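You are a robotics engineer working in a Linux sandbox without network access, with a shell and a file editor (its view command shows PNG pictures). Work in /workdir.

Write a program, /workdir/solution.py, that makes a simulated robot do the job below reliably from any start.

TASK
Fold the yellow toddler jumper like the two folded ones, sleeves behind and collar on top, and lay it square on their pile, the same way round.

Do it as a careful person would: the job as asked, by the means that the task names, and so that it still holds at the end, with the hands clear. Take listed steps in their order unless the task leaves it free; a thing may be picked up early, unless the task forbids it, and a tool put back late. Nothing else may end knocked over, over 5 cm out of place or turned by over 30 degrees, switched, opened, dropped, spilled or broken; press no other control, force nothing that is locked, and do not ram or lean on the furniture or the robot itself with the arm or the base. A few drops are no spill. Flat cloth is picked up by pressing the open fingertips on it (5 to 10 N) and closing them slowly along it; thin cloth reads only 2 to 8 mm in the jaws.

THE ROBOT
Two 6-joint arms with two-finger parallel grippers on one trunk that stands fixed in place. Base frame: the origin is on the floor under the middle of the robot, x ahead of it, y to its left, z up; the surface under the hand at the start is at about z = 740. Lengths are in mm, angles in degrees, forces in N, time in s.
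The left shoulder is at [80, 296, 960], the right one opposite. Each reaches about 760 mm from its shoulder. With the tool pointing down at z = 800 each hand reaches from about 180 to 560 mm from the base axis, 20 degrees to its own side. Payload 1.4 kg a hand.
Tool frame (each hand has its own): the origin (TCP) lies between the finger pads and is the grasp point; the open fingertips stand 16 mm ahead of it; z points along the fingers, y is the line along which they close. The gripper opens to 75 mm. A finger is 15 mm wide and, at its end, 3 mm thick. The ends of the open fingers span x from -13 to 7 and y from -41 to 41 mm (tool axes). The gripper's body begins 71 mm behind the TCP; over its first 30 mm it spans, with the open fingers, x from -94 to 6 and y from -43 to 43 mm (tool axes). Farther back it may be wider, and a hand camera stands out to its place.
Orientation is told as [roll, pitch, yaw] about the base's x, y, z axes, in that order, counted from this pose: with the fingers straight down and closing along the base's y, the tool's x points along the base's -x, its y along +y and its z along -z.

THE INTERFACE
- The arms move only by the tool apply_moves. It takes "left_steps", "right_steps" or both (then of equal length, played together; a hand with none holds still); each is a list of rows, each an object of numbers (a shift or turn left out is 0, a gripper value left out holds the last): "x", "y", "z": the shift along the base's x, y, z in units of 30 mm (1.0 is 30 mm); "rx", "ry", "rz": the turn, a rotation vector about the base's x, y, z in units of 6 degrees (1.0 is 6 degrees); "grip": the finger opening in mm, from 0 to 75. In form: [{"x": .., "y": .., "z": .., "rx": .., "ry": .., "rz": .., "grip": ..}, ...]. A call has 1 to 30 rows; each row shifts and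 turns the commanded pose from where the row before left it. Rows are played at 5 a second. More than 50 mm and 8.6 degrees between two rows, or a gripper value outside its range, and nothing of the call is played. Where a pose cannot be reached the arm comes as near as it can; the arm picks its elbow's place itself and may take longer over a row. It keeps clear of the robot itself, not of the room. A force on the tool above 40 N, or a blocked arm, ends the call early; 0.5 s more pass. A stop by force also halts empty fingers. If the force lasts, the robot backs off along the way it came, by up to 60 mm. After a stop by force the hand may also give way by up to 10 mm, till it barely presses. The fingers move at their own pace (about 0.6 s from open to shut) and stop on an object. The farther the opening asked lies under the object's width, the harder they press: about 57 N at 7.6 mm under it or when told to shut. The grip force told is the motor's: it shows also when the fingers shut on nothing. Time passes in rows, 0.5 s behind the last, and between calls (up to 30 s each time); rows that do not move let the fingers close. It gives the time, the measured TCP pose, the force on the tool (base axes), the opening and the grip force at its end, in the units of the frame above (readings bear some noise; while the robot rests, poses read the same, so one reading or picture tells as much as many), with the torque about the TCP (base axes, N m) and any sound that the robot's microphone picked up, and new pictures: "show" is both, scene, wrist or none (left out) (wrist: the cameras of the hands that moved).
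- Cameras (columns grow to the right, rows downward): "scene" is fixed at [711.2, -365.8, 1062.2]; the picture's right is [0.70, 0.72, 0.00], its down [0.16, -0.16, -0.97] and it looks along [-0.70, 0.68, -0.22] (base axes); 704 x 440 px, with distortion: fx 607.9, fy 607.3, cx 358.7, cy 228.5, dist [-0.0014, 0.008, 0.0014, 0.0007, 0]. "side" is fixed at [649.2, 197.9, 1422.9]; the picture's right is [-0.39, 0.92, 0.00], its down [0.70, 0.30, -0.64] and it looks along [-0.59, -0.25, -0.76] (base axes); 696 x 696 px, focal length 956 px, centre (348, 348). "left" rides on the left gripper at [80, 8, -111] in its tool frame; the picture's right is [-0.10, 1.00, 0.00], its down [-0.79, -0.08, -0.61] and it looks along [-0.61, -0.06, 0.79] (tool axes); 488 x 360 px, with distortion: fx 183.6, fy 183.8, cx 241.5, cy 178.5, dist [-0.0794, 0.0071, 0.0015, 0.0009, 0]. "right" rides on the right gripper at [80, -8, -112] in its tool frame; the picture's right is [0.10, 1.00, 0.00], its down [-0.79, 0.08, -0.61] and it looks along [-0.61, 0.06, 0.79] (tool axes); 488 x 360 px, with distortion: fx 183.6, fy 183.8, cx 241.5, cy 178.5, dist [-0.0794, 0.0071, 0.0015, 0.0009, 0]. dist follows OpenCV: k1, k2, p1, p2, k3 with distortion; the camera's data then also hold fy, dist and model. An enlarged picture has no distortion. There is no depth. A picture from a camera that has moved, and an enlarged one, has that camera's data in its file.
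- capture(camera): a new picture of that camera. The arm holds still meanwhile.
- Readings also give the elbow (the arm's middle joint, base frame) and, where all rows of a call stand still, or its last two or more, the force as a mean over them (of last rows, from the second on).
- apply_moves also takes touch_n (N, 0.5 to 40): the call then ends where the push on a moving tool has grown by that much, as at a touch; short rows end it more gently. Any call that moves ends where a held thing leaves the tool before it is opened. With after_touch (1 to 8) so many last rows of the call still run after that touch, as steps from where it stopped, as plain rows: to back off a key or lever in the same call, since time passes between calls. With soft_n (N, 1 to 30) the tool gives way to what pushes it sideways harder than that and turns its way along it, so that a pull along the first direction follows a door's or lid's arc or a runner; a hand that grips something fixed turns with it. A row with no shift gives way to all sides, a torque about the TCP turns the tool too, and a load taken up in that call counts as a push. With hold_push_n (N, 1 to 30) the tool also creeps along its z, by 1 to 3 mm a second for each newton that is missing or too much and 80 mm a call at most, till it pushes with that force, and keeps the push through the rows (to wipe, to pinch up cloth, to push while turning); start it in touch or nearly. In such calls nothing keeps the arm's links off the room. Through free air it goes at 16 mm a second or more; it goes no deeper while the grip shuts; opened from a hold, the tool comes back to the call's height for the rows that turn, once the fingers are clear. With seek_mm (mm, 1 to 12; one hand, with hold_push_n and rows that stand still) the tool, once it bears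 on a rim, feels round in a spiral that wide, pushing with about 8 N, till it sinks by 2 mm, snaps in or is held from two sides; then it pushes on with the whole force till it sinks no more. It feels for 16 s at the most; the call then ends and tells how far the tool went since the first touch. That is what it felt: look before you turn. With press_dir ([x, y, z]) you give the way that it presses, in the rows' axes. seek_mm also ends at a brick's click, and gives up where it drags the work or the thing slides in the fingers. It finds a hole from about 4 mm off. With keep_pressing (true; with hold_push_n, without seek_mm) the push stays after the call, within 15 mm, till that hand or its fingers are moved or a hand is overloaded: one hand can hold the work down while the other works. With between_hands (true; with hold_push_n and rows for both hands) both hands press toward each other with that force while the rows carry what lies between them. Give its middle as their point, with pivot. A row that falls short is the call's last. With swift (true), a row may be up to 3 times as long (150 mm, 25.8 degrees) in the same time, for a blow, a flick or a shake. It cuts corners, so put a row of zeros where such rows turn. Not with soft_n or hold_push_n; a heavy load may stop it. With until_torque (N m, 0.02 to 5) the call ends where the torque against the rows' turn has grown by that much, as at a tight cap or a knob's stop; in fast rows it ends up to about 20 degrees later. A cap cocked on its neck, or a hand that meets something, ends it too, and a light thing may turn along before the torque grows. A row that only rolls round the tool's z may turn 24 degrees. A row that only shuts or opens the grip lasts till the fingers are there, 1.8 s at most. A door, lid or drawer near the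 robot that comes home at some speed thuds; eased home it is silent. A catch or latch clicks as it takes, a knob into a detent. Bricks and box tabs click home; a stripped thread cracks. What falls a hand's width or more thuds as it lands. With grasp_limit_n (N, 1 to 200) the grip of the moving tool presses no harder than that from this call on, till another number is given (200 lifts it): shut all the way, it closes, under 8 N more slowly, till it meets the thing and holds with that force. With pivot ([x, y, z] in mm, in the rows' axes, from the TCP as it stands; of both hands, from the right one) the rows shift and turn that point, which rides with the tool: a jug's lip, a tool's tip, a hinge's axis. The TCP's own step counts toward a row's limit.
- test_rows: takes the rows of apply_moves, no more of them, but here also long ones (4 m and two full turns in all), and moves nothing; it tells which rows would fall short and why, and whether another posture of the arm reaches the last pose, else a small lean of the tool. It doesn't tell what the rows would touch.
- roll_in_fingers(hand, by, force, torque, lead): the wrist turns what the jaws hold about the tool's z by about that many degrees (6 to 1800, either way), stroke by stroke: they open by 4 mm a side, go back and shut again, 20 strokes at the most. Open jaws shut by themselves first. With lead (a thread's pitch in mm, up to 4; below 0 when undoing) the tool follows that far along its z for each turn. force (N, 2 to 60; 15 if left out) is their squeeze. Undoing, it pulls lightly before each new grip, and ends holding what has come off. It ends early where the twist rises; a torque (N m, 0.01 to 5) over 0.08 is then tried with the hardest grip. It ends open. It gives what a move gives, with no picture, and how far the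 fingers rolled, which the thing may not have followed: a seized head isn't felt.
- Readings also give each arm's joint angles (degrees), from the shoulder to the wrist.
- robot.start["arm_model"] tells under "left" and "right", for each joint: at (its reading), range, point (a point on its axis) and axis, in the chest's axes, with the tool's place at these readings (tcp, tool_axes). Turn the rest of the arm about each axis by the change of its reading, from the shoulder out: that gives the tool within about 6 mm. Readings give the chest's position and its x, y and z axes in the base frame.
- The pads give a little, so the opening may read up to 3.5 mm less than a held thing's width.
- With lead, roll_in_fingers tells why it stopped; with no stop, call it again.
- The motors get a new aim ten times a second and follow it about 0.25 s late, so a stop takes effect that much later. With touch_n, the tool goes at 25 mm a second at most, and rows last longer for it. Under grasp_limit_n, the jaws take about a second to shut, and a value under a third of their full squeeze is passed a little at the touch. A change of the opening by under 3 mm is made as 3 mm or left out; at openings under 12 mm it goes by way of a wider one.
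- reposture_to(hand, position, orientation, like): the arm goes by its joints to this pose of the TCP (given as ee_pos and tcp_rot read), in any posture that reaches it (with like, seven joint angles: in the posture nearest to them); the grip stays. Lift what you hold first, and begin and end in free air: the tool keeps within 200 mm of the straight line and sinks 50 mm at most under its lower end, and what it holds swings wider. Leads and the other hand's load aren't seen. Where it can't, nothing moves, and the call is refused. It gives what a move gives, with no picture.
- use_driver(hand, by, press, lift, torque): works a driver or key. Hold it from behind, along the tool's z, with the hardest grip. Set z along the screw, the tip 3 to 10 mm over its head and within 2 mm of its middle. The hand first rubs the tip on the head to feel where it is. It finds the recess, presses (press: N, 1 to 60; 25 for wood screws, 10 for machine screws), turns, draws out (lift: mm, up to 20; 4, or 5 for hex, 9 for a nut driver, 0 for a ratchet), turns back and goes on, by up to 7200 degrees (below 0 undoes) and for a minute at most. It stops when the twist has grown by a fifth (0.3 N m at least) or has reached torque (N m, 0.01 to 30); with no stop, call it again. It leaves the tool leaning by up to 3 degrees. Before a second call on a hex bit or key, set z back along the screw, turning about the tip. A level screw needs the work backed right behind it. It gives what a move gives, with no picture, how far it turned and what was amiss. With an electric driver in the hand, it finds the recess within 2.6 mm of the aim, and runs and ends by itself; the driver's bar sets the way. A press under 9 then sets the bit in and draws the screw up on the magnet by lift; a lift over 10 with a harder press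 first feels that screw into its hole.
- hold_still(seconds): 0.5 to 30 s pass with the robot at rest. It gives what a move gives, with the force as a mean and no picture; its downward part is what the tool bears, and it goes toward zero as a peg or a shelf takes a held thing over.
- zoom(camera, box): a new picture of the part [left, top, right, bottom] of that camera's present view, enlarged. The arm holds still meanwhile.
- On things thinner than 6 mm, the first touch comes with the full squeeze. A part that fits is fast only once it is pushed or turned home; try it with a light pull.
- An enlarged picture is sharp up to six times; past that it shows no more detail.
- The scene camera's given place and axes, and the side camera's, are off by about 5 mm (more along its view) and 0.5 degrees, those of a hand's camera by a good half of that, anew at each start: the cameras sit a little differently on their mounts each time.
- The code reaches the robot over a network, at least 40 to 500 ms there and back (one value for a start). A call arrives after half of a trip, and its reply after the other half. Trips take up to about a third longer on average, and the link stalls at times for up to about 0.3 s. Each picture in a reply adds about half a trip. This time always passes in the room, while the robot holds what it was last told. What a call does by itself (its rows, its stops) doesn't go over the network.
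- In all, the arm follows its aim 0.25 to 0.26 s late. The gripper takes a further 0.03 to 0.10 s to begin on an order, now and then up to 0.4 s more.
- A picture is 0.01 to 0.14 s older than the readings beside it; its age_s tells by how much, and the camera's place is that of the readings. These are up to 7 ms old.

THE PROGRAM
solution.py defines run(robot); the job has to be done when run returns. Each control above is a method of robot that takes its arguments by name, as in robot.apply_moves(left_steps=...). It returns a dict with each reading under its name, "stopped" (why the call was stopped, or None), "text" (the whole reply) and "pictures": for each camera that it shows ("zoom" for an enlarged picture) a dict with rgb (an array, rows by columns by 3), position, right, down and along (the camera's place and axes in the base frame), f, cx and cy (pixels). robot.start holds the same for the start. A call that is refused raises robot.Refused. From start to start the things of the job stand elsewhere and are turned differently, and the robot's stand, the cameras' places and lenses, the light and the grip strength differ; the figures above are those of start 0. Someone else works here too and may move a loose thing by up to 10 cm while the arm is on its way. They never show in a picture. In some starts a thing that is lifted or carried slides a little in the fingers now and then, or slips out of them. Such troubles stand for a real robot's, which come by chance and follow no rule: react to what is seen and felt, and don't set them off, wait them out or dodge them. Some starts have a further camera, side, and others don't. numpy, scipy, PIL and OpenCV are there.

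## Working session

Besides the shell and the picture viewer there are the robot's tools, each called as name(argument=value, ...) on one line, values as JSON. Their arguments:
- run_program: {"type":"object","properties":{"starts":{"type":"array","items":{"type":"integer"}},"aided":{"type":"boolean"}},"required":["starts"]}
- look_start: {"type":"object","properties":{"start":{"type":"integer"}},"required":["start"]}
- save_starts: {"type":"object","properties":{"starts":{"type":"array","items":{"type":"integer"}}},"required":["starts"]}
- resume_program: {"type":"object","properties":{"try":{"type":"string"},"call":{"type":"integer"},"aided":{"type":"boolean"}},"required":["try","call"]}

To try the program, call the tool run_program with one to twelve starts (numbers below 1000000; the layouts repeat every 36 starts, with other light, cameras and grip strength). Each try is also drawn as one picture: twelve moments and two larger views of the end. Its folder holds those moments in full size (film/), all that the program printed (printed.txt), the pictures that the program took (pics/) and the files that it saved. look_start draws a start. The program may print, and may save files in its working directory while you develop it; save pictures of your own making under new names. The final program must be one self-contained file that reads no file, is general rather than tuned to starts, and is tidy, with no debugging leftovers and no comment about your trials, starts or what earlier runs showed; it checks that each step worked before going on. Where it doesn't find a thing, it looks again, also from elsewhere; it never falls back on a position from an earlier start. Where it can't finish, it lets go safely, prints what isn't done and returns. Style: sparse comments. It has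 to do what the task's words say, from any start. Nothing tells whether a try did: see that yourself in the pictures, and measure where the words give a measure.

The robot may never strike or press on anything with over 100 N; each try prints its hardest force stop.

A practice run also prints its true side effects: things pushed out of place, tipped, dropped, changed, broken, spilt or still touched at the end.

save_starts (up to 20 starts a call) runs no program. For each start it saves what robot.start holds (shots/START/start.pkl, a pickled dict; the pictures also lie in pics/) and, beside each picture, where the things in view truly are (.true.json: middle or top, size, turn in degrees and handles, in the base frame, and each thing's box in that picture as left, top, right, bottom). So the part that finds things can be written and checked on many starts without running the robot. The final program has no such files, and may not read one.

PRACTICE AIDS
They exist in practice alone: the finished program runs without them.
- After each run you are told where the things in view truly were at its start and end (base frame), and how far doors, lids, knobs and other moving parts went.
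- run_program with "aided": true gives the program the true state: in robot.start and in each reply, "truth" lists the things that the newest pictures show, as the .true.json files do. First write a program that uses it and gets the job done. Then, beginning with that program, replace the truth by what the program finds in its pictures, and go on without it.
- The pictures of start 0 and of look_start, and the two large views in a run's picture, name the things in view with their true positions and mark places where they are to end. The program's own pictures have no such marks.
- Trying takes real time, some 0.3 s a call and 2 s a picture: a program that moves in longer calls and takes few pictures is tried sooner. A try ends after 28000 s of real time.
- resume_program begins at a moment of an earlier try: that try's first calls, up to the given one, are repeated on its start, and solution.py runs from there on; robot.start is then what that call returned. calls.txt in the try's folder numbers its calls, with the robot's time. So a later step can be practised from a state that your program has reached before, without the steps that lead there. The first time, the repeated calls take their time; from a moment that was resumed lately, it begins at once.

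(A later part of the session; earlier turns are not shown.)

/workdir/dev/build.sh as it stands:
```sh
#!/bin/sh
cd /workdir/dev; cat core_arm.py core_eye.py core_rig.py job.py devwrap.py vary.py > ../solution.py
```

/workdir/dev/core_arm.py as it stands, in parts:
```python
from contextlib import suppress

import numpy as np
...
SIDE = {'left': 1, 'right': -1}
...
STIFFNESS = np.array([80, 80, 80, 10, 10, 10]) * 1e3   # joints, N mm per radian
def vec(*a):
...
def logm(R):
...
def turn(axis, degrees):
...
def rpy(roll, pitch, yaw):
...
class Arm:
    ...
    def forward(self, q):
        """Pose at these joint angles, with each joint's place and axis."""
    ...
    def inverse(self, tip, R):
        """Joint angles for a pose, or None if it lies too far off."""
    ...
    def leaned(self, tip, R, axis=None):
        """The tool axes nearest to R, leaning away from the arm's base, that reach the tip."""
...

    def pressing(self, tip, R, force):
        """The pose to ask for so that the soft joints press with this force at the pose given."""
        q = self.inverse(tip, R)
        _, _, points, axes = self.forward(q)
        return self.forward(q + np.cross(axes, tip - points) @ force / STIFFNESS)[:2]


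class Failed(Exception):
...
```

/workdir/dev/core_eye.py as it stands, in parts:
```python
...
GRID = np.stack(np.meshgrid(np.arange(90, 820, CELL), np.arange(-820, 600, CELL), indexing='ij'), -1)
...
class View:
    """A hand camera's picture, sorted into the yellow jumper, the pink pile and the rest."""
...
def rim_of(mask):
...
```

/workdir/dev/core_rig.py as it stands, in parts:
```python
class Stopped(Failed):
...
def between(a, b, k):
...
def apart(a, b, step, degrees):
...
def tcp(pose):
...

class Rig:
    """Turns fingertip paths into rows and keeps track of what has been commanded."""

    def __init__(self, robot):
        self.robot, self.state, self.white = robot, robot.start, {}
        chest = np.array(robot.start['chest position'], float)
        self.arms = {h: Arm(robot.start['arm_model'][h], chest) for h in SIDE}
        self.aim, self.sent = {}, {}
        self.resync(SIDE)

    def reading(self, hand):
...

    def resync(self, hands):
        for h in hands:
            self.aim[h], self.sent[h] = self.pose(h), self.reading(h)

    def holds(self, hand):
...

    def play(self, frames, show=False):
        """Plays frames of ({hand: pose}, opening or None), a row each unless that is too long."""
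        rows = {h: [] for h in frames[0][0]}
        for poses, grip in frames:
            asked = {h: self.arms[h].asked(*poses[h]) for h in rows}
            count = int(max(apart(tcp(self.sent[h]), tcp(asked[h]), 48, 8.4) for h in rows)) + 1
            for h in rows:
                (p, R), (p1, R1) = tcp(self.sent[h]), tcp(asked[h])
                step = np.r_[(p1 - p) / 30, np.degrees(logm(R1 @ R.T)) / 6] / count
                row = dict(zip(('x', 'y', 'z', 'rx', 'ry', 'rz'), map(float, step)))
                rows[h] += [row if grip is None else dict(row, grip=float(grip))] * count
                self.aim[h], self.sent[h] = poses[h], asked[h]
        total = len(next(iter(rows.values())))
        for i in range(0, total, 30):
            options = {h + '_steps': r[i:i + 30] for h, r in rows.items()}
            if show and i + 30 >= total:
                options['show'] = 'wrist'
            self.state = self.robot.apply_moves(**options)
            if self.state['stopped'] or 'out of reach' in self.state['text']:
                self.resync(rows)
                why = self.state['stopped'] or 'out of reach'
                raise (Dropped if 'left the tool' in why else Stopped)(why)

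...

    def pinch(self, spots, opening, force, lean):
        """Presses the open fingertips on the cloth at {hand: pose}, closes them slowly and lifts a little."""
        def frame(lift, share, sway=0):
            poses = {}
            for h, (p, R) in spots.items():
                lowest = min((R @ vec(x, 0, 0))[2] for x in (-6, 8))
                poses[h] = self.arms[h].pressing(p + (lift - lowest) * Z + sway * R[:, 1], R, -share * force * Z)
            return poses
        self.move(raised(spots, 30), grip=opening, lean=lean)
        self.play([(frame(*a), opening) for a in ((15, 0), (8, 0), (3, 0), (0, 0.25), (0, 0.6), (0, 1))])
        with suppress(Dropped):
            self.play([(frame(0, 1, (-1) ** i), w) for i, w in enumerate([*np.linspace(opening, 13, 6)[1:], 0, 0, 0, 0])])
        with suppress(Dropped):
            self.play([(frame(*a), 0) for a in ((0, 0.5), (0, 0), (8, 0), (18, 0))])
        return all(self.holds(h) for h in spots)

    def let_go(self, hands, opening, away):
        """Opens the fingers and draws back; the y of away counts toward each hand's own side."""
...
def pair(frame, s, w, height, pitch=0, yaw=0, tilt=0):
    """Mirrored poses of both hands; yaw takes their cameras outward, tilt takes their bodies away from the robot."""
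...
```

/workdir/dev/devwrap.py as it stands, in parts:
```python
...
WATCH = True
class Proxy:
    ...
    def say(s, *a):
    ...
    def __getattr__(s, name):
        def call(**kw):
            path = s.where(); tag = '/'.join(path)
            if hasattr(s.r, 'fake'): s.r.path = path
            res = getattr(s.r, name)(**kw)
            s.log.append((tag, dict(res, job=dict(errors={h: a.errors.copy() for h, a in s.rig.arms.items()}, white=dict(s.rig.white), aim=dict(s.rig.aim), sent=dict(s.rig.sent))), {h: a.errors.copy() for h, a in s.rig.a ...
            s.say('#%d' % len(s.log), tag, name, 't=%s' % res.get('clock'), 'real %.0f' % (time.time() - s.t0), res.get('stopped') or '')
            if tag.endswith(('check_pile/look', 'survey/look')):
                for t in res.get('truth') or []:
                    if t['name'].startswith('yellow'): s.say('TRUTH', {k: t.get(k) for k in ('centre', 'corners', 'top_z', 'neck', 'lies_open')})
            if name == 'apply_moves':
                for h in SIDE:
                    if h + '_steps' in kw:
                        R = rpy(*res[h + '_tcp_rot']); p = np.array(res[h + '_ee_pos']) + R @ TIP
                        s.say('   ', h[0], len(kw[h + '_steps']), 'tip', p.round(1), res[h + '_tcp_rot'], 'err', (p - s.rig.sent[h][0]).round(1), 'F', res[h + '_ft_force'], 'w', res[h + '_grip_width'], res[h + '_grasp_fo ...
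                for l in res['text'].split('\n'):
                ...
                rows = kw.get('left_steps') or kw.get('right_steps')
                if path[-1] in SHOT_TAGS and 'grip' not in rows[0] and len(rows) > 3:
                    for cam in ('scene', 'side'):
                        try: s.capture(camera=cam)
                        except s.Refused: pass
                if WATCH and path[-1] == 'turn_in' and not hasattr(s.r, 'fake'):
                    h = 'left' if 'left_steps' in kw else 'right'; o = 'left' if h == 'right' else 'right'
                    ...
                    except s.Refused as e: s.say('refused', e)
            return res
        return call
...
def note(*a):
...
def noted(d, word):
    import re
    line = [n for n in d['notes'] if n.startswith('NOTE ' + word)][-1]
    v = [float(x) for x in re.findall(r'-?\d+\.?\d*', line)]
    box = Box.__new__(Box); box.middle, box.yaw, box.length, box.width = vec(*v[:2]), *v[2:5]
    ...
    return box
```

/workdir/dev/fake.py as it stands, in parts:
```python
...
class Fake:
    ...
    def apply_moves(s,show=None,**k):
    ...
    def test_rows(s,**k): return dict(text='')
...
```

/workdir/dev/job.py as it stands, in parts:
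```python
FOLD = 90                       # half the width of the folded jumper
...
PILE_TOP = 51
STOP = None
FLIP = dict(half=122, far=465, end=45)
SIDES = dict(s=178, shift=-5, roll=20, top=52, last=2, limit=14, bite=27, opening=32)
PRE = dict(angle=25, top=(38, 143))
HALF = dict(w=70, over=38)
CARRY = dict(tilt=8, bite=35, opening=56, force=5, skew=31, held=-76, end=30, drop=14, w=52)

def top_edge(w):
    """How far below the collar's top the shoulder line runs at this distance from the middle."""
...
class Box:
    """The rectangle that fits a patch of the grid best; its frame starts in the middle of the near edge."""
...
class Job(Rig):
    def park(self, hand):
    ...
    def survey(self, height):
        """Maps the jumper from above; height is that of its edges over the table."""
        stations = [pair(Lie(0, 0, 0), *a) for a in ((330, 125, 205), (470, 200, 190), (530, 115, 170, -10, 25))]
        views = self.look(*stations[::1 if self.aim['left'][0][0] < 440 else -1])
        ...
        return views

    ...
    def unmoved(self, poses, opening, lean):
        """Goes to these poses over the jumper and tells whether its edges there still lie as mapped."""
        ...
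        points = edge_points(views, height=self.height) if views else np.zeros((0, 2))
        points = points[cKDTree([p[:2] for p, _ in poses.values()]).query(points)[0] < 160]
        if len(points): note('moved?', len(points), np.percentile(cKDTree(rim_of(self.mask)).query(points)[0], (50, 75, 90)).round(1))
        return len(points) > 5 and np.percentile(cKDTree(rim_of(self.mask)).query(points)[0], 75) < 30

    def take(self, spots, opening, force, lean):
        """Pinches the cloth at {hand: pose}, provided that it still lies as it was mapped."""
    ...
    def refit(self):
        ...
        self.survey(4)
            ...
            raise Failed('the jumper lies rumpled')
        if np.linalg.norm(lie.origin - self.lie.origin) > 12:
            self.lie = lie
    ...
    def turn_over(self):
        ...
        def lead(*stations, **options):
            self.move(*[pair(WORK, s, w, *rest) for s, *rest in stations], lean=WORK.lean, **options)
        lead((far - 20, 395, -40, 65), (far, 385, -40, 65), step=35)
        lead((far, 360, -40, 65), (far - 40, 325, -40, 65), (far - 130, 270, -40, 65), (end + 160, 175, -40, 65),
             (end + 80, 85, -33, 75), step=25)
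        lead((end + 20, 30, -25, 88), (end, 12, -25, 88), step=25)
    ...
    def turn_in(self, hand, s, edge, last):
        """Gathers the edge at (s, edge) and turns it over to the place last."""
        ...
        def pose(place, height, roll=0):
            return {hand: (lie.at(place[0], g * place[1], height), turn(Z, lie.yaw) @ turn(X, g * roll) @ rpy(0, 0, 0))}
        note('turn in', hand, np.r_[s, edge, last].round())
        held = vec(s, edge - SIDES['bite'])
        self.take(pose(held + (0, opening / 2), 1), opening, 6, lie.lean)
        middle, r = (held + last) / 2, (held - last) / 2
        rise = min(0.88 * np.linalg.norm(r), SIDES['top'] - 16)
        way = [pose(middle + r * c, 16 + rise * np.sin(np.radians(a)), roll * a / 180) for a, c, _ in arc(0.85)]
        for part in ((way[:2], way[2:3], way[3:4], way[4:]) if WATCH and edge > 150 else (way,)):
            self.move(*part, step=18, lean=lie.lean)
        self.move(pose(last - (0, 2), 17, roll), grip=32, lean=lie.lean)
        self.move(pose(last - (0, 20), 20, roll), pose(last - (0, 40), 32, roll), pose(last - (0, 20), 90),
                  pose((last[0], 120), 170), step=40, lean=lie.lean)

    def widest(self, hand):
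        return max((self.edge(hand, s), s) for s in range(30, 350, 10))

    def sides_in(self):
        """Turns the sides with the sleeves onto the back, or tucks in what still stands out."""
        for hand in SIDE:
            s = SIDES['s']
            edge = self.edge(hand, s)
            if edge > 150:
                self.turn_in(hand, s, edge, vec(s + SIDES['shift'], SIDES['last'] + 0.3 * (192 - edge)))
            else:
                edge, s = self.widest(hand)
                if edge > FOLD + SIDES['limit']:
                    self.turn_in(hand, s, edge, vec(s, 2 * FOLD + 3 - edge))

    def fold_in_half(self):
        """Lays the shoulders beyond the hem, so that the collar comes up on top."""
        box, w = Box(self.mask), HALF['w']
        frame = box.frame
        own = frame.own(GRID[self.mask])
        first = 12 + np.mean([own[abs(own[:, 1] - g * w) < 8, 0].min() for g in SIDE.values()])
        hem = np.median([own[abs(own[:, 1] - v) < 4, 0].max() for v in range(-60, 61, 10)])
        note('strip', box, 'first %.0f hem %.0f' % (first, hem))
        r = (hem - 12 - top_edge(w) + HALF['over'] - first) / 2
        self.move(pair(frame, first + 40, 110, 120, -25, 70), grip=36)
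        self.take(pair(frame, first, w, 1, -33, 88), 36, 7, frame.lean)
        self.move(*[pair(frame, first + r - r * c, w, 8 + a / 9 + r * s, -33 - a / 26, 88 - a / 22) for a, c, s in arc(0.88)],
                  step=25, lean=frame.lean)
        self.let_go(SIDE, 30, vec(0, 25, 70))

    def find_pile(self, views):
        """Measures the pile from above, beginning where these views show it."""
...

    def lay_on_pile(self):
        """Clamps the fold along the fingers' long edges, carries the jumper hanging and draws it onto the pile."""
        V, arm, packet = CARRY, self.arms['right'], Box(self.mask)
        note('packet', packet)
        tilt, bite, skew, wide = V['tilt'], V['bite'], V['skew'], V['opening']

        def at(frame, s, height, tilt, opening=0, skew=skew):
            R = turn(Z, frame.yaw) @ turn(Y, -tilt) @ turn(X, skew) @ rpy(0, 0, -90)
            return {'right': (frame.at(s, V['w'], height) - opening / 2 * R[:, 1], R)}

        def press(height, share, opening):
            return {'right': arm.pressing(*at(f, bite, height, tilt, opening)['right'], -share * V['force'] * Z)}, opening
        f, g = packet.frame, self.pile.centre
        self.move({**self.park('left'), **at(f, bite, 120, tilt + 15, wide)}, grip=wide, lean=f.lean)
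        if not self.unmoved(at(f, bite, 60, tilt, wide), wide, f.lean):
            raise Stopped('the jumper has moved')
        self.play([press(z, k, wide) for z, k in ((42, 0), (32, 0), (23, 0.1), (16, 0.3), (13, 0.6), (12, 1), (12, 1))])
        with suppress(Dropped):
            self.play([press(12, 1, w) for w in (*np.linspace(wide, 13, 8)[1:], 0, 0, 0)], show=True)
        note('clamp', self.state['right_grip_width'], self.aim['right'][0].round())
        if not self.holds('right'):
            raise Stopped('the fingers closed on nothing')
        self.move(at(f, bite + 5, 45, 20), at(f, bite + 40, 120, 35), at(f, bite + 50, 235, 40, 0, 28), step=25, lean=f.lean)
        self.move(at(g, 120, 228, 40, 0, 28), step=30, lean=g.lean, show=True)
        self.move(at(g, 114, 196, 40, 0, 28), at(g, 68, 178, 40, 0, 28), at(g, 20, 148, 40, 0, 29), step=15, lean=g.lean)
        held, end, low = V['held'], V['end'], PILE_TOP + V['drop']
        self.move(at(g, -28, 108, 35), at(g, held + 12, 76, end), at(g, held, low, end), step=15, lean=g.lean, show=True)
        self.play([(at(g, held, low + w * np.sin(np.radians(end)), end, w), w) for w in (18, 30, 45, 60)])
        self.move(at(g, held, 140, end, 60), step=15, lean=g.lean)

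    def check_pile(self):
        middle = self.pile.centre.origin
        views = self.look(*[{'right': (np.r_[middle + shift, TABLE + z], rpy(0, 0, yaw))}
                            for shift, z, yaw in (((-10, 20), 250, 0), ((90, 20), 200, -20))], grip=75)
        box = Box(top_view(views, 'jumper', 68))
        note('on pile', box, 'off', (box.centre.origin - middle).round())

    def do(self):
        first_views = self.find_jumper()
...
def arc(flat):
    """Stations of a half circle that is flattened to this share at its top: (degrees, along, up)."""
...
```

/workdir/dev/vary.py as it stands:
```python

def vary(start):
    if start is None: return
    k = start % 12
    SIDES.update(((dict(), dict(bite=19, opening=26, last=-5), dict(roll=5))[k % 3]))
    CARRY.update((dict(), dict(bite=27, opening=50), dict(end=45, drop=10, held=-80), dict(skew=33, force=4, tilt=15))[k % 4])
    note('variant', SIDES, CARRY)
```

```bash
cd /workdir/dev && python3 - <<'E'
s=open('core_arm.py').read()
s=s.replace("from contextlib import suppress\n","import re\nfrom contextlib import suppress\n")
s=s.replace('''    def pressing(self, tip, R, force):
        """The pose to ask for so that the soft joints press with this force at the pose given."""
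        q = self.inverse(tip, R)
        _, _, points, axes = self.forward(q)
        return self.forward(q + np.cross(axes, tip - points) @ force / STIFFNESS)[:2]
''','''    def pressing(self, tip, R, force, offset=0):
        """The pose to ask for so that the soft joints press down with this force, that far off the tip."""
        q = self.inverse(tip, R)
        if q is None:
            raise Failed('a place is out of reach')
        _, _, points, axes = self.forward(q)
        return self.forward(q - force * np.cross(axes, tip + offset - points)[:, 2] / STIFFNESS)[:2]

    def rows_between(self, a, b):
        """How many rows a step needs; a nearly straight elbow has to bend slowly."""
        elbows = np.degrees([q[2] for q in (self.angles(*a), self.angles(*b)) if q is not None] or [0])
        return int(max(apart(tcp(a), tcp(b), 48, 8.4), np.ptp(elbows) / 5 * (elbows.min() < 50))) + 1
''')
open('core_arm.py','w').write(s)

s=open('core_rig.py').read()
s=s.replace('''class Rig:''','''def row_between(a, b, count=1):
    (p, R), (p1, R1) = tcp(a), tcp(b)
    step = np.r_[(p1 - p) / 30, np.degrees(logm(R1 @ R.T)) / 6] / count
    return dict(zip(('x', 'y', 'z', 'rx', 'ry', 'rz'), map(float, step)))


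class Rig:''')
s=s.replace('''        self.aim, self.sent = {}, {}
        self.resync(SIDE)
''','''        self.aim, self.sent, self.trust = {}, {}, {}
        self.resync(SIDE, 100)
''')
s=s.replace('''    def resync(self, hands):
        for h in hands:
            self.aim[h], self.sent[h] = self.pose(h), self.reading(h)
''','''    def resync(self, hands, trust=1):
        """Takes the readings for the commanded poses; trust is how many later readings they are worth."""
        for h in hands:
            self.aim[h], self.sent[h], self.trust[h] = self.pose(h), self.reading(h), trust
''')
a=s.index("    def play(self"); b=s.index("    def pinch(self")
s=s[:a]+'''    def possible(self, hand, pose):
        row = row_between(self.sent[hand], self.arms[hand].asked(*pose))
        return 'hand would fall short' not in self.robot.test_rows(**{hand + '_steps': [row]})['text']

    def play(self, frames, show=False, retries=2):
        """Plays frames of ({hand: pose}, opening or None), a row each unless that is too long."""
        rows, owners = {h: [] for h in frames[0][0]}, []
        for n, (poses, grip) in enumerate(frames):
            asked = {h: self.arms[h].asked(*poses[h]) for h in rows}
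            count = max(self.arms[h].rows_between(self.sent[h], asked[h]) for h in rows)
            owners += [n] * count
            for h in rows:
                row = row_between(self.sent[h], asked[h], count)
                rows[h] += [row if grip is None else dict(row, grip=float(grip))] * count
                self.aim[h], self.sent[h] = poses[h], asked[h]
        for i in range(0, len(owners), 30):
            options = {h + '_steps': r[i:i + 30] for h, r in rows.items()}
            if show and i + 30 >= len(owners):
                options['show'] = 'wrist'
            self.state = self.robot.apply_moves(**options)
            why = self.state['stopped'] or 'out of reach' * ('out of reach' in self.state['text'])
            if why:
                self.resync(rows)
                lagged = re.search(r'row (\\d+).*blocked', why)
                if lagged and retries:
                    return self.play(frames[owners[min(i + int(lagged[1]), len(owners)) - 1]:], show, retries - 1)
                raise (Dropped if 'left the tool' in why else Stopped)(why)

    def move(self, *stations, step=45, grip=None, show=False, lean=None, rest=0):
        """Leads the hands through stations of {hand: pose}, leaning them where the reach needs it."""
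        frames, last = [], self.aim
        for poses in stations:
            count = int(max(apart(last[h], poses[h], step, 7.5) for h in poses)) + 1
            for i in range(1, count + 1):
                frame = {h: between(last[h], poses[h], i / count) for h in poses}
                frames.append(({h: (p, self.arms[h].leaned(p, R, lean)) for h, (p, R) in frame.items()}, grip))
            last = poses
        self.play(frames + frames[-1:] * rest, show)

    def look(self, *stations, grip=0, lean=None):
        views = []
        for poses in stations:
            with suppress(Stopped):
                self.move(poses, grip=grip, show=True, lean=lean, rest=2)
                for h in poses:
                    views.append(View(self.state, h, self.arms[h], self.white))
                    self.trust[h] += 1
                    self.sent[h] = between(self.sent[h], self.reading(h), 1 / self.trust[h])
        return views

'''+s[b:]
s=s.replace("R, -share * force * Z)","R, share * force)")
open('core_rig.py','w').write(s)

s=open('job.py').read()
s=s.replace("FLIP = dict(half=122, far=465, end=45)","FLIP = dict(half=122, far=450, end=45)")
s=s.replace("SIDES = dict(s=178, shift=-5, roll=20, top=52, last=2, limit=14, bite=27, opening=32)","SIDES = dict(shift=-5, roll=20, top=52, last=7, limit=18, bite=27, opening=32)")
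s=s.replace("PRE = dict(angle=25, top=(38, 143))","PRE = dict(angle=27, top=(36, 138))")
s=s.replace("HALF = dict(w=70, over=38)","HALF = dict(w=70, over=40, tilt=-6)")
s=s.replace("CARRY = dict(tilt=8, bite=35, opening=56, force=5, skew=31, held=-76, end=30, drop=14, w=52)","CARRY = dict(tilt=8, bite=35, opening=56, force=7, skew=38, drop=14, w=57)")
s=s.replace("(470, 200, 190), (530, 115, 170, -10, 25))]","(455, 200, 190), (505, 115, 150, -14, 40))]")
s=s.replace('''.query(points)[0] < 160]
        if len(points): note('moved?', len(points), np.percentile(cKDTree(rim_of(self.mask)).query(points)[0], (50, 75, 90)).round(1))
        return len(points) > 5 and np.percentile(cKDTree(rim_of(self.mask)).query(points)[0], 75) < 30''','''.query(points)[0] < 190]
        if len(points): note('moved?', len(points), np.percentile(cKDTree(rim_of(self.mask)).query(points)[0], (50, 75, 90)).round(1))
        return len(points) < 10 or np.median(cKDTree(rim_of(self.mask)).query(points)[0]) < 16''')
s=s.replace("np.linalg.norm(lie.origin - self.lie.origin) > 12","np.linalg.norm(lie.origin - self.lie.origin) > 20")
s=s.replace('''        lead((far - 20, 395, -40, 65), (far, 385, -40, 65), step=35)
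        lead((far, 360, -40, 65), (far - 40, 325, -40, 65), (far - 130, 270, -40, 65), (end + 160, 175, -40, 65),
             (end + 80, 85, -33, 75), step=25)''','''        lead((far - 20, 395, -40, 65, -52), (far, 385, -40, 65, -54), step=25, rest=5)
        lead((far, 360, -40, 65, -51), (far - 40, 325, -40, 65, -38), (far - 125, 270, -40, 65, -14), (end + 160, 175, -40, 65),
             (end + 80, 85, -33, 75), step=25)''')
a=s.index("        note('turn in', hand"); b=s.index("    def find_pile")
s=s[:a]+'''        note('turn in', hand, np.r_[s, edge, last].round())
        held, lean = vec(s, edge - SIDES['bite']), lie.lean - 0.5 * g * np.r_[lie.axes[0], 0]
        self.take(pose(held + (0, opening / 2), 1), opening, 6, lie.lean)
        middle, r = (held + last) / 2, (held - last) / 2
        rise = min(0.88 * np.linalg.norm(r), SIDES['top'] - 16)
        self.move(*[pose(middle + r * c, 16 + rise * np.sin(np.radians(a)), roll * a / 180) for a, c, _ in arc(0.85)], step=18, lean=lean)
        self.move(pose(last - (0, 2), 17, roll), grip=32, lean=lean)
        self.move(pose(last - (0, 20), 20, roll), pose(last - (0, 40), 32, roll), pose(last - (0, 20), 90),
                  pose((last[0], 120), 170), step=40, lean=lean)

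    def swing_cuff(self, hand):
        """Takes a cuff that stands out and swings it about the elbow, onto the back."""
        own = self.lie.own(GRID[self.mask]) * (1, SIDE[hand])
        own = own[own[:, 0] > 200]
        spot, elbow = own[own[:, 1] > own[:, 1].max() - 18].mean(0), vec(170, 0)
        radius, first = np.linalg.norm(spot - elbow), np.arctan2(*(spot - elbow)[::-1])

        def at(angle, height):
            place = elbow + radius * vec(np.cos(angle), np.sin(angle))
            return {hand: pair(self.lie, *place, height, -35, 70)[hand]}
        note('cuff', hand, spot.round())
        self.take(at(first, 1), 34, 6, self.lie.lean)
        angles = np.linspace(first, np.arcsin((FOLD - 22) / radius), 4)
        self.move(*map(at, angles, (28, 32, 28, 20)), step=15, lean=self.lie.lean)
        self.let_go([hand], 30, vec(0, 15, 60))

    def widest(self, hand, first=30, last=340):
        return max((self.edge(hand, s), s) for s in range(first, last + 1, 5))

    def sides_in(self):
        """Turns the sides with the sleeves onto the back, or tucks in what still stands out."""
        for hand in SIDE:
            edge, s = self.widest(hand, 160, 180)
            if edge > 150:
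                self.turn_in(hand, s, edge, vec(s + SIDES['shift'], SIDES['last'] + 0.3 * (192 - edge)))
                continue
            edge, s = self.widest(hand)
            if edge > FOLD + SIDES['limit'] and 200 < s < 330:
                self.swing_cuff(hand)
            elif edge > FOLD + SIDES['limit']:
                self.turn_in(hand, s, edge, vec(s, 2 * FOLD + 3 - edge))

    def fold_in_half(self):
        """Lays the shoulders beyond the hem, so that the collar comes up on top."""
        box, w = Box(self.mask), HALF['w']
        frame = box.frame
        own = frame.own(GRID[self.mask])
        spots = {h: 12 + own[abs(own[:, 1] - g * w) < 8, 0].min() for h, g in SIDE.items()}
        hem = np.median([own[abs(own[:, 1] - v) < 4, 0].max() for v in range(-60, 61, 10)])
        note('strip', box, 'spots %.0f %.0f hem %.0f' % (*spots.values(), hem))
        line = (min(spots.values()) - 12 - top_edge(w) + hem + HALF['over']) / 2

        def at(along, up, height, *angles):
            return {h: pair(frame, line - (line - s) * along, w, height + (line - s) * up, *angles)[h] for h, s in spots.items()}
        self.move(pair(frame, 60, 110, 120, -25, 70), grip=36)
        self.take(at(1, 0, 2, -33, 88, HALF['tilt']), 36, 7, frame.lean)
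        self.move(*[at(c, s, 8 + a / 9, -33 - a / 26, 88 - a / 22) for a, c, s in arc(0.88)], step=25, lean=frame.lean)
        self.let_go(SIDE, 30, vec(0, 25, 70))

'''+s[b:]
a=s.index("    def lay_on_pile"); b=s.index("    def check_pile")
s=s[:a]+'''    def lay_on_pile(self):
        """Clamps the fold along the fingers' long edges, carries the jumper hanging and draws it onto the pile."""
        V, arm, packet = CARRY, self.arms['right'], Box(self.mask)
        note('packet', packet)
        tilt, bite, skew, wide = V['tilt'], V['bite'], V['skew'], V['opening']

        def at(frame, s, height, tilt, opening=0):
            R = turn(Z, frame.yaw) @ turn(Y, -tilt) @ turn(X, skew) @ rpy(0, 0, -90)
            return {'right': (frame.at(s, V['w'], height) - opening / 2 * R[:, 1], R)}

        def press(height, share, opening):
            middle = -V['w'] * np.r_[f.axes[1], 0]
            return {'right': arm.pressing(*at(f, bite, height, tilt, opening)['right'], share * V['force'], middle)}, opening
        f, g = packet.frame, self.pile.centre
        self.move({**self.park('left'), **at(f, bite, 120, tilt + 15, wide)}, grip=wide, lean=f.lean)
        if not self.unmoved(at(f, bite, 60, tilt, wide), wide, f.lean):
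            raise Stopped('the jumper has moved')
        self.play([press(z, k, wide) for z, k in ((42, 0), (32, 0), (23, 0.1), (16, 0.3), (13, 0.6), (12, 1), (12, 1))])
        with suppress(Dropped):
            self.play([press(12, 1, w) for w in (*np.linspace(wide, 13, 8)[1:], 0, 0, 0)], show=True)
        note('clamp', self.state['right_grip_width'], self.aim['right'][0].round())
        if not self.holds('right'):
            raise Stopped('the fingers closed on nothing')
        lean, less = g.lean - 0.5 * np.r_[g.axes[0], 0], 0.57 * (bite - 35)
        self.move(at(f, bite + 5, 45, 20), at(f, bite + 40, 120, 35), at(f, bite + 50, 235, 42), step=25, lean=f.lean)
        self.move(at(g, 120, 228 - less, 45), step=30, lean=lean, show=True, rest=2)
        held, low = less - 76, PILE_TOP + V['drop']

        def opened(tilt, opening):
            return at(g, held, low + opening * np.sin(np.radians(tilt)), tilt, opening)
        end = next((t for t in (30, 22, 15, 8) if self.possible('right', opened(t, 50)['right'])), 0)
        note('end', end)
        self.move(at(g, 114, 196 - less, 45), at(g, 68, 178 - less, 42), at(g, 20, 148 - less / 2, 25 + end / 2), step=15, lean=lean)
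        self.move(at(g, held + 48, 108, 10 + end * 0.8), at(g, held + 12, 76, end), at(g, held, low, end), step=15, lean=lean, show=True)
        self.play([(opened(end, w), w) for w in (18, 28, 39, 50)])
        self.move(at(g, held, 140, end, 50), step=15, lean=lean)

'''+s[b:]
open('job.py','w').write(s)

s=open('devwrap.py').read()
a=s.index("                if WATCH and"); b=s.index("            return res")
s=s[:a]+s[b:]
s=s.replace("            res = getattr(s.r, name)(**kw)\n","            res = getattr(s.r, name)(**kw)\n            if name == 'test_rows':\n                s.say('test', res['text'][:200]); return res\n")
s=s.replace("for cam in ('scene', 'side'):","for cam in ('scene', 'side') + ('left',) * bool(res['right_ee_pos'][1] > -200):")
open('devwrap.py','w').write(s)
open('vary.py','w').write('''
def vary(start):
    if start is None: return
    k = start % 12
    CARRY.update((dict(), dict(bite=45, opening=66), dict(bite=55, opening=75), dict(bite=45, opening=66, force=11, tilt=5))[k % 4])
    note('variant', CARRY)
''')
E
./build.sh && V=1 python3 fake.py 15 18 20 2>&1 | grep -v "moved?\|pinch" | cut -c1-200
```

```text
NOTE variant {'tilt': 5, 'bite': 45, 'opening': 66, 'force': 11, 'skew': 38, 'drop': 14, 'w': 57}
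NOTE jumper [650.5 -99.7 180. ] miss 0.3 18 [array([ 0. ,  0.1, -0.3,  0.4,  0. , -0. ]), array([ 0. ,  0.1, -0.2,  0.2,  0. , -0. ])]
NOTE body [648.8 -99.6 180.  369.1] miss 0.4 1.0
NOTE body [247.8 -38.3  12.  368.7] miss 0.6 1.1
NOTE widths [[147, 176, 195, 193, 173, 156, 132], [148, 177, 196, 192, 174, 156, 133]]
NOTE turn in left [180. 199. 175.   5.]
NOTE turn in right [180. 199. 175.   5.]
NOTE widths [[91, 90, 90, 89, 89, 89, 89], [92, 91, 91, 90, 90, 89, 91]]
NOTE strip middle [426.  -1.] yaw 12.1 size 358 x 181 out 10 spots 17 18 hem 358
NOTE pile middle [ 405. -604.] yaw 0.0 size 188 x 189 out 2
NOTE packet middle [535.  22.] yaw 12.0 size 190 x 182 out 3
NOTE clamp 4 [446.  40. 694.]
NOTE end 30
NOTE on pile middle [ 408. -603.] yaw 0.1 size 190 x 185 out 2 off [3. 0.]
NOTE variant {'tilt': 8, 'bite': 55, 'opening': 75, 'force': 7, 'skew': 38, 'drop': 14, 'w': 57}
NOTE jumper [550.7 -99.9 180. ] miss 0.3 18 [array([ 0. ,  0.2, -0.4,  0.4, -0. , -0. ]), array([ 0. ,  0.2, -0.4,  0.4,  0. ,  0. ])]
NOTE body [549.1 -98.6 180.3 367.7] miss 0.6 1.0
NOTE body [248.  -38.5  12.  368. ] miss 0.6 1.1
NOTE widths [[148, 176, 196, 192, 171, 157, 132], [148, 177, 196, 191, 172, 155, 132]]
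NOTE turn in left [180. 198. 175.   5.]
NOTE turn in right [180. 200. 175.   5.]
NOTE widths [[90, 90, 90, 89, 89, 89, 89], [91, 91, 90, 90, 90, 90, 90]]
NOTE strip middle [425.  -1.] yaw 12.1 size 357 x 181 out 10 spots 16 18 hem 357
NOTE pile middle [ 305. -603.] yaw 0.1 size 187 x 188 out 3
NOTE packet middle [535.  22.] yaw 12.1 size 189 x 182 out 3
NOTE clamp 4 [466.  52. 713.]
NOTE end 30
NOTE on pile middle [ 308. -603.] yaw 0.0 size 190 x 184 out 2 off [3. 0.]
NOTE variant {'tilt': 8, 'bite': 35, 'opening': 56, 'force': 7, 'skew': 38, 'drop': 14, 'w': 57}
NOTE jumper [550.6  50.  180. ] miss 0.3 18 [array([ 0. ,  0.2, -0.3,  0.3,  0. ,  0. ]), array([ 0. ,  0.1, -0.4,  0.4,  0. ,  0. ])]
NOTE body [549.2  50.8 180.1 369. ] miss 0.3 0.8
NOTE body [247.7 -37.9  12.  368.3] miss 0.6 1.1
NOTE widths [[147, 176, 194, 193, 173, 156, 132], [148, 177, 196, 192, 172, 157, 133]]
NOTE turn in left [180. 199. 175.   5.]
NOTE turn in right [180. 199. 175.   5.]
NOTE widths [[90, 90, 89, 89, 89, 89, 89], [91, 91, 91, 90, 90, 89, 91]]
NOTE strip middle [425.  -1.] yaw 12.0 size 357 x 181 out 9 spots 17 17 hem 357
NOTE pile middle [ 305. -453.] yaw 0.1 size 187 x 188 out 3
NOTE packet middle [535.  23.] yaw 12.1 size 189 x 182 out 2
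NOTE clamp 4 [446.  48. 715.]
NOTE end 30
NOTE on pile middle [ 308. -453.] yaw 0.0 size 191 x 184 out 2 off [3. 0.]
start 15
  time 202 calls 80
start 18
  time 203 calls 80
start 20
  time 198 calls 80
```

run_program(starts=[24,25,26,27,28,29,30,31,32,33,34,35], aided=true)

```text
start 24: the program ran to its end; ended at 229 s after 103 calls; force stops 0; side effects: none; picture: runs/027_start24/film.png
truly, at the start (base frame, mm): yellow toddler jumper middle [413.0, 0.0, 742.0], its own corners (two of the hem, then the upper outer ends) [[312.0, 353.0, 746.0], [312.0, -353.0, 746.0], [555.0, -165.0, 741.0], [555.0, 164.0, 741.0]], the middle of its top edge [596.0, 0.0, 742.0], 100% lying open; folded toddler jumper middle [352.0, -504.0, 778.0], turned -89.0 degrees; folded toddler jumper middle [346.0, -497.0, 753.0], turned -91.0 degrees
truly, at the end (base frame, mm): yellow toddler jumper middle [338.0, -499.0, 804.0], its own corners (two of the hem, then the upper outer ends) [[351.0, -411.0, 809.0], [403.0, -539.0, 797.0], [410.0, -548.0, 802.0], [413.0, -422.0, 800.0]], the middle of its top edge [446.0, -499.0, 788.0], 26% lying open; folded toddler jumper middle [352.0, -504.0, 778.0], turned -89.0 degrees; folded toddler jumper middle [346.0, -497.0, 753.0], turned -91.0 degrees; green muslin middle [408.0, -801.0, 758.0], its own corners [[396.0, -804.0, 741.0], [370.0, -882.0, 741.0], [476.0, -855.0, 741.0], [507.0, -723.0, 741.0]], 29% lying open

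start 25: the program ran to its end; ended at 250 s after 103 calls; force stops 0; side effects: none; picture: runs/027_start25/film.png
truly, at the start (base frame, mm): yellow toddler jumper middle [363.0, -100.0, 742.0], its own corners (two of the hem, then the upper outer ends) [[262.0, 253.0, 746.0], [262.0, -453.0, 746.0], [505.0, -264.0, 741.0], [505.0, 64.0, 741.0]], the middle of its top edge [546.0, -100.0, 742.0], 100% lying open; folded toddler jumper middle [302.0, -604.0, 778.0], turned -89.0 degrees; folded toddler jumper middle [296.0, -597.0, 753.0], turned -91.0 degrees
truly, at the end (base frame, mm): yellow toddler jumper middle [292.0, -604.0, 803.0], its own corners (two of the hem, then the upper outer ends) [[317.0, -544.0, 796.0], [343.0, -659.0, 802.0], [382.0, -656.0, 802.0], [368.0, -528.0, 799.0]], the middle of its top edge [399.0, -587.0, 783.0], 26% lying open; green muslin middle [358.0, -901.0, 758.0], its own corners [[346.0, -904.0, 741.0], [320.0, -982.0, 741.0], [426.0, -955.0, 741.0], [457.0, -823.0, 741.0]], 29% lying open

start 26: the program ran to its end; ended at 246 s after 93 calls; force stops 0; side effects: none; picture: runs/027_start26/film.png
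truly, at the start (base frame, mm): yellow toddler jumper middle [463.0, -50.0, 742.0], its own corners (two of the hem, then the upper outer ends) [[362.0, 303.0, 746.0], [362.0, -403.0, 746.0], [605.0, -215.0, 741.0], [605.0, 114.0, 741.0]], the middle of its top edge [646.0, -50.0, 742.0], 100% lying open; folded toddler jumper middle [402.0, -554.0, 778.0], turned -89.0 degrees; folded toddler jumper middle [396.0, -547.0, 753.0], turned -91.0 degrees
truly, at the end (base frame, mm): yellow toddler jumper middle [535.0, 19.0, 753.0], its own corners (two of the hem, then the upper outer ends) [[550.0, 91.0, 745.0], [547.0, -29.0, 745.0], [633.0, -24.0, 741.0], [627.0, 94.0, 741.0]], the middle of its top edge [661.0, 42.0, 742.0], 28% lying open; folded toddler jumper middle [402.0, -554.0, 778.0], turned -89.0 degrees; folded toddler jumper middle [396.0, -547.0, 753.0], turned -91.0 degrees; green muslin middle [458.0, -851.0, 758.0], its own corners [[446.0, -854.0, 741.0], [420.0, -932.0, 741.0], [526.0, -905.0, 741.0], [557.0, -773.0, 741.0]], 29% lying open
lay_on_pile was cut short: the fingers closed on nothing

start 27: the program ran to its end; ended at 156 s after 60 calls; force stops 0; side effects: wren jumper is still touched; picture: runs/027_start27/film.png
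truly, at the start (base frame, mm): yellow toddler jumper middle [363.0, 50.0, 742.0], its own corners (two of the hem, then the upper outer ends) [[262.0, 403.0, 746.0], [262.0, -303.0, 746.0], [505.0, -114.0, 741.0], [505.0, 214.0, 741.0]], the middle of its top edge [546.0, 50.0, 742.0], 100% lying open; folded toddler jumper middle [302.0, -454.0, 778.0], turned -89.0 degrees; folded toddler jumper middle [296.0, -447.0, 753.0], turned -91.0 degrees
truly, at the end (base frame, mm): yellow toddler jumper middle [526.0, 27.0, 755.0], its own corners (two of the hem, then the upper outer ends) [[549.0, 125.0, 752.0], [590.0, -41.0, 745.0], [622.0, 11.0, 764.0], [551.0, 125.0, 757.0]], the middle of its top edge [626.0, 44.0, 768.0], 25% lying open
FAILED 59 Refused('the controller broke the call off; the robot may have moved') ['attempt', 'fold_in_half', 'move', 'play', 'call', 'call', '_answer']

start 28: the program ran to its end; ended at 220 s after 103 calls; force stops 0; side effects: none; picture: runs/027_start28/film.png
truly, at the start (base frame, mm): yellow toddler jumper middle [463.0, 50.0, 742.0], its own corners (two of the hem, then the upper outer ends) [[362.0, 403.0, 746.0], [362.0, -303.0, 746.0], [605.0, -115.0, 741.0], [605.0, 214.0, 741.0]], the middle of its top edge [646.0, 50.0, 742.0], 100% lying open; folded toddler jumper middle [402.0, -454.0, 778.0], turned -89.0 degrees; folded toddler jumper middle [396.0, -447.0, 753.0], turned -91.0 degrees
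truly, at the end (base frame, mm): yellow toddler jumper middle [386.0, -447.0, 805.0], its own corners (two of the hem, then the upper outer ends) [[433.0, -385.0, 802.0], [461.0, -482.0, 799.0], [459.0, -470.0, 797.0], [427.0, -380.0, 807.0]], the middle of its top edge [477.0, -411.0, 808.0], 23% lying open; folded toddler jumper middle [402.0, -454.0, 778.0], turned -89.0 degrees; folded toddler jumper middle [396.0, -447.0, 753.0], turned -91.0 degrees; green muslin middle [458.0, -751.0, 758.0], its own corners [[446.0, -754.0, 741.0], [420.0, -832.0, 741.0], [526.0, -805.0, 741.0], [557.0, -673.0, 741.0]], 29% lying open

start 29: the program ran to its end; ended at 211 s after 92 calls; force stops 0; side effects: none; picture: runs/027_start29/film.png
truly, at the start (base frame, mm): yellow toddler jumper middle [413.0, -50.0, 742.0], its own corners (two of the hem, then the upper outer ends) [[312.0, 303.0, 746.0], [312.0, -403.0, 746.0], [555.0, -215.0, 741.0], [555.0, 114.0, 741.0]], the middle of its top edge [596.0, -50.0, 742.0], 100% lying open; folded toddler jumper middle [352.0, -554.0, 778.0], turned -89.0 degrees; folded toddler jumper middle [346.0, -547.0, 753.0], turned -91.0 degrees
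truly, at the end (base frame, mm): yellow toddler jumper middle [333.0, -546.0, 803.0], its own corners (two of the hem, then the upper outer ends) [[379.0, -470.0, 800.0], [400.0, -595.0, 798.0], [403.0, -631.0, 803.0], [391.0, -476.0, 798.0]], the middle of its top edge [440.0, -543.0, 793.0], 26% lying open; folded toddler jumper middle [352.0, -554.0, 778.0], turned -89.0 degrees; folded toddler jumper middle [346.0, -547.0, 753.0], turned -91.0 degrees; green muslin middle [408.0, -851.0, 758.0], its own corners [[396.0, -854.0, 741.0], [370.0, -932.0, 741.0], [476.0, -905.0, 741.0], [507.0, -773.0, 741.0]], 29% lying open

start 30: the program ran to its end; ended at 252 s after 91 calls; force stops 0; side effects: none; picture: runs/027_start30/film.png
truly, at the start (base frame, mm): yellow toddler jumper middle [363.0, -50.0, 742.0], its own corners (two of the hem, then the upper outer ends) [[262.0, 303.0, 746.0], [262.0, -403.0, 746.0], [505.0, -214.0, 741.0], [505.0, 114.0, 741.0]], the middle of its top edge [546.0, -50.0, 742.0], 100% lying open
truly, at the end (base frame, mm): yellow toddler jumper middle [432.0, -8.0, 749.0], its own corners (two of the hem, then the upper outer ends) [[541.0, 99.0, 767.0], [563.0, -41.0, 750.0], [297.0, -112.0, 746.0], [289.0, -6.0, 763.0]], the middle of its top edge [248.0, -38.0, 742.0], 48% lying open
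fold_in_half was cut short: out of reach
fold_in_half was cut short: out of reach
fold_in_half was cut short: out of reach
FAILED 91 Failed('it could not be folded in half') []

start 31: the program ran to its end; ended at 203 s after 80 calls; force stops 1, the hardest at 40 N; side effects: none; picture: runs/027_start31/film.png
truly, at the start (base frame, mm): yellow toddler jumper middle [363.0, 50.0, 742.0], its own corners (two of the hem, then the upper outer ends) [[262.0, 403.0, 746.0], [262.0, -303.0, 746.0], [505.0, -114.0, 741.0], [505.0, 214.0, 741.0]], the middle of its top edge [546.0, 50.0, 742.0], 100% lying open; folded toddler jumper middle [302.0, -454.0, 778.0], turned -89.0 degrees; folded toddler jumper middle [296.0, -447.0, 753.0], turned -91.0 degrees
truly, at the end (base frame, mm): yellow toddler jumper middle [421.0, -4.0, 749.0], its own corners (two of the hem, then the upper outer ends) [[527.0, 100.0, 759.0], [570.0, -60.0, 760.0], [287.0, -88.0, 745.0], [273.0, 5.0, 748.0]], the middle of its top edge [240.0, -22.0, 742.0], 50% lying open; folded toddler jumper middle [302.0, -454.0, 778.0], turned -89.0 degrees; folded toddler jumper middle [296.0, -447.0, 753.0], turned -91.0 degrees
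fold_in_half was cut short: stopped in row 5 (left hand): the force on the tool passed its limit at 40 N (the readings are from after the stop); the commanded pose is now the measured one
fold_in_half was cut short: out of reach
fold_in_half was cut short: out of reach
FAILED 80 Failed('it could not be folded in half') []

start 32: the program ran to its end; ended at 237 s after 103 calls; force stops 0; side effects: none; picture: runs/027_start32/film.png
truly, at the start (base frame, mm): yellow toddler jumper middle [463.0, 50.0, 742.0], its own corners (two of the hem, then the upper outer ends) [[362.0, 403.0, 746.0], [362.0, -303.0, 746.0], [605.0, -115.0, 741.0], [605.0, 214.0, 741.0]], the middle of its top edge [646.0, 50.0, 742.0], 100% lying open; folded toddler jumper middle [402.0, -454.0, 778.0], turned -89.0 degrees; folded toddler jumper middle [396.0, -447.0, 753.0], turned -91.0 degrees
truly, at the end (base frame, mm): yellow toddler jumper middle [423.0, -379.0, 794.0], its own corners (two of the hem, then the upper outer ends) [[420.0, -363.0, 797.0], [515.0, -172.0, 746.0], [498.0, -434.0, 757.0], [402.0, -336.0, 789.0]], the middle of its top edge [504.0, -417.0, 815.0], 26% lying open; folded toddler jumper middle [400.0, -454.0, 778.0], turned -88.0 degrees; folded toddler jumper middle [394.0, -447.0, 753.0], turned -91.0 degrees; green muslin middle [458.0, -751.0, 758.0], its own corners [[446.0, -754.0, 741.0], [420.0, -832.0, 741.0], [526.0, -805.0, 741.0], [557.0, -673.0, 741.0]], 29% lying open

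start 33: the program ran to its end; ended at 221 s after 103 calls; force stops 0; side effects: none; picture: runs/027_start33/film.png
truly, at the start (base frame, mm): yellow toddler jumper middle [413.0, -50.0, 742.0], its own corners (two of the hem, then the upper outer ends) [[312.0, 303.0, 746.0], [312.0, -403.0, 746.0], [555.0, -215.0, 741.0], [555.0, 114.0, 741.0]], the middle of its top edge [596.0, -50.0, 742.0], 100% lying open
truly, at the end (base frame, mm): yellow toddler jumper middle [330.0, -546.0, 804.0], its own corners (two of the hem, then the upper outer ends) [[353.0, -471.0, 805.0], [400.0, -597.0, 802.0], [399.0, -624.0, 810.0], [389.0, -455.0, 800.0]], the middle of its top edge [441.0, -545.0, 792.0], 26% lying open; folded toddler jumper middle [352.0, -554.0, 778.0], turned -89.0 degrees; folded toddler jumper middle [346.0, -547.0, 753.0], turned -91.0 degrees; green muslin middle [408.0, -851.0, 758.0], its own corners [[396.0, -854.0, 741.0], [370.0, -932.0, 741.0], [476.0, -905.0, 741.0], [507.0, -773.0, 741.0]], 29% lying open

start 34: the program ran to its end; ended at 235 s after 103 calls; force stops 0; side effects: none; picture: runs/027_start34/film.png
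truly, at the start (base frame, mm): yellow toddler jumper middle [363.0, -50.0, 742.0], its own corners (two of the hem, then the upper outer ends) [[262.0, 303.0, 746.0], [262.0, -403.0, 746.0], [505.0, -214.0, 741.0], [505.0, 114.0, 741.0]], the middle of its top edge [546.0, -50.0, 742.0], 100% lying open; folded toddler jumper middle [302.0, -554.0, 778.0], turned -89.0 degrees; folded toddler jumper middle [296.0, -546.0, 753.0], turned -91.0 degrees
truly, at the end (base frame, mm): yellow toddler jumper middle [287.0, -545.0, 804.0], its own corners (two of the hem, then the upper outer ends) [[252.0, -433.0, 790.0], [414.0, -620.0, 775.0], [348.0, -638.0, 804.0], [320.0, -468.0, 809.0]], the middle of its top edge [381.0, -525.0, 797.0], 28% lying open; folded toddler jumper middle [296.0, -546.0, 753.0], turned -91.0 degrees; green muslin middle [358.0, -851.0, 758.0], its own corners [[346.0, -853.0, 741.0], [320.0, -932.0, 741.0], [426.0, -905.0, 741.0], [457.0, -773.0, 741.0]], 29% lying open

start 35: the program ran to its end; ended at 257 s after 103 calls; force stops 0; side effects: none; picture: runs/027_start35/film.png
truly, at the start (base frame, mm): yellow toddler jumper middle [363.0, -50.0, 742.0], its own corners (two of the hem, then the upper outer ends) [[262.0, 303.0, 746.0], [262.0, -403.0, 746.0], [505.0, -214.0, 741.0], [505.0, 114.0, 741.0]], the middle of its top edge [546.0, -50.0, 742.0], 100% lying open; folded toddler jumper middle [302.0, -554.0, 778.0], turned -89.0 degrees
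truly, at the end (base frame, mm): yellow toddler jumper middle [325.0, -518.0, 795.0], its own corners (two of the hem, then the upper outer ends) [[298.0, -439.0, 793.0], [461.0, -403.0, 745.0], [421.0, -548.0, 798.0], [335.0, -474.0, 801.0]], the middle of its top edge [385.0, -513.0, 815.0], 29% lying open; folded toddler jumper middle [302.0, -554.0, 778.0], turned -89.0 degrees; folded toddler jumper middle [296.0, -547.0, 753.0], turned -91.0 degrees; green muslin middle [358.0, -851.0, 758.0], its own corners [[346.0, -854.0, 741.0], [320.0, -932.0, 741.0], [426.0, -905.0, 741.0], [457.0, -773.0, 741.0]], 29% lying open
```

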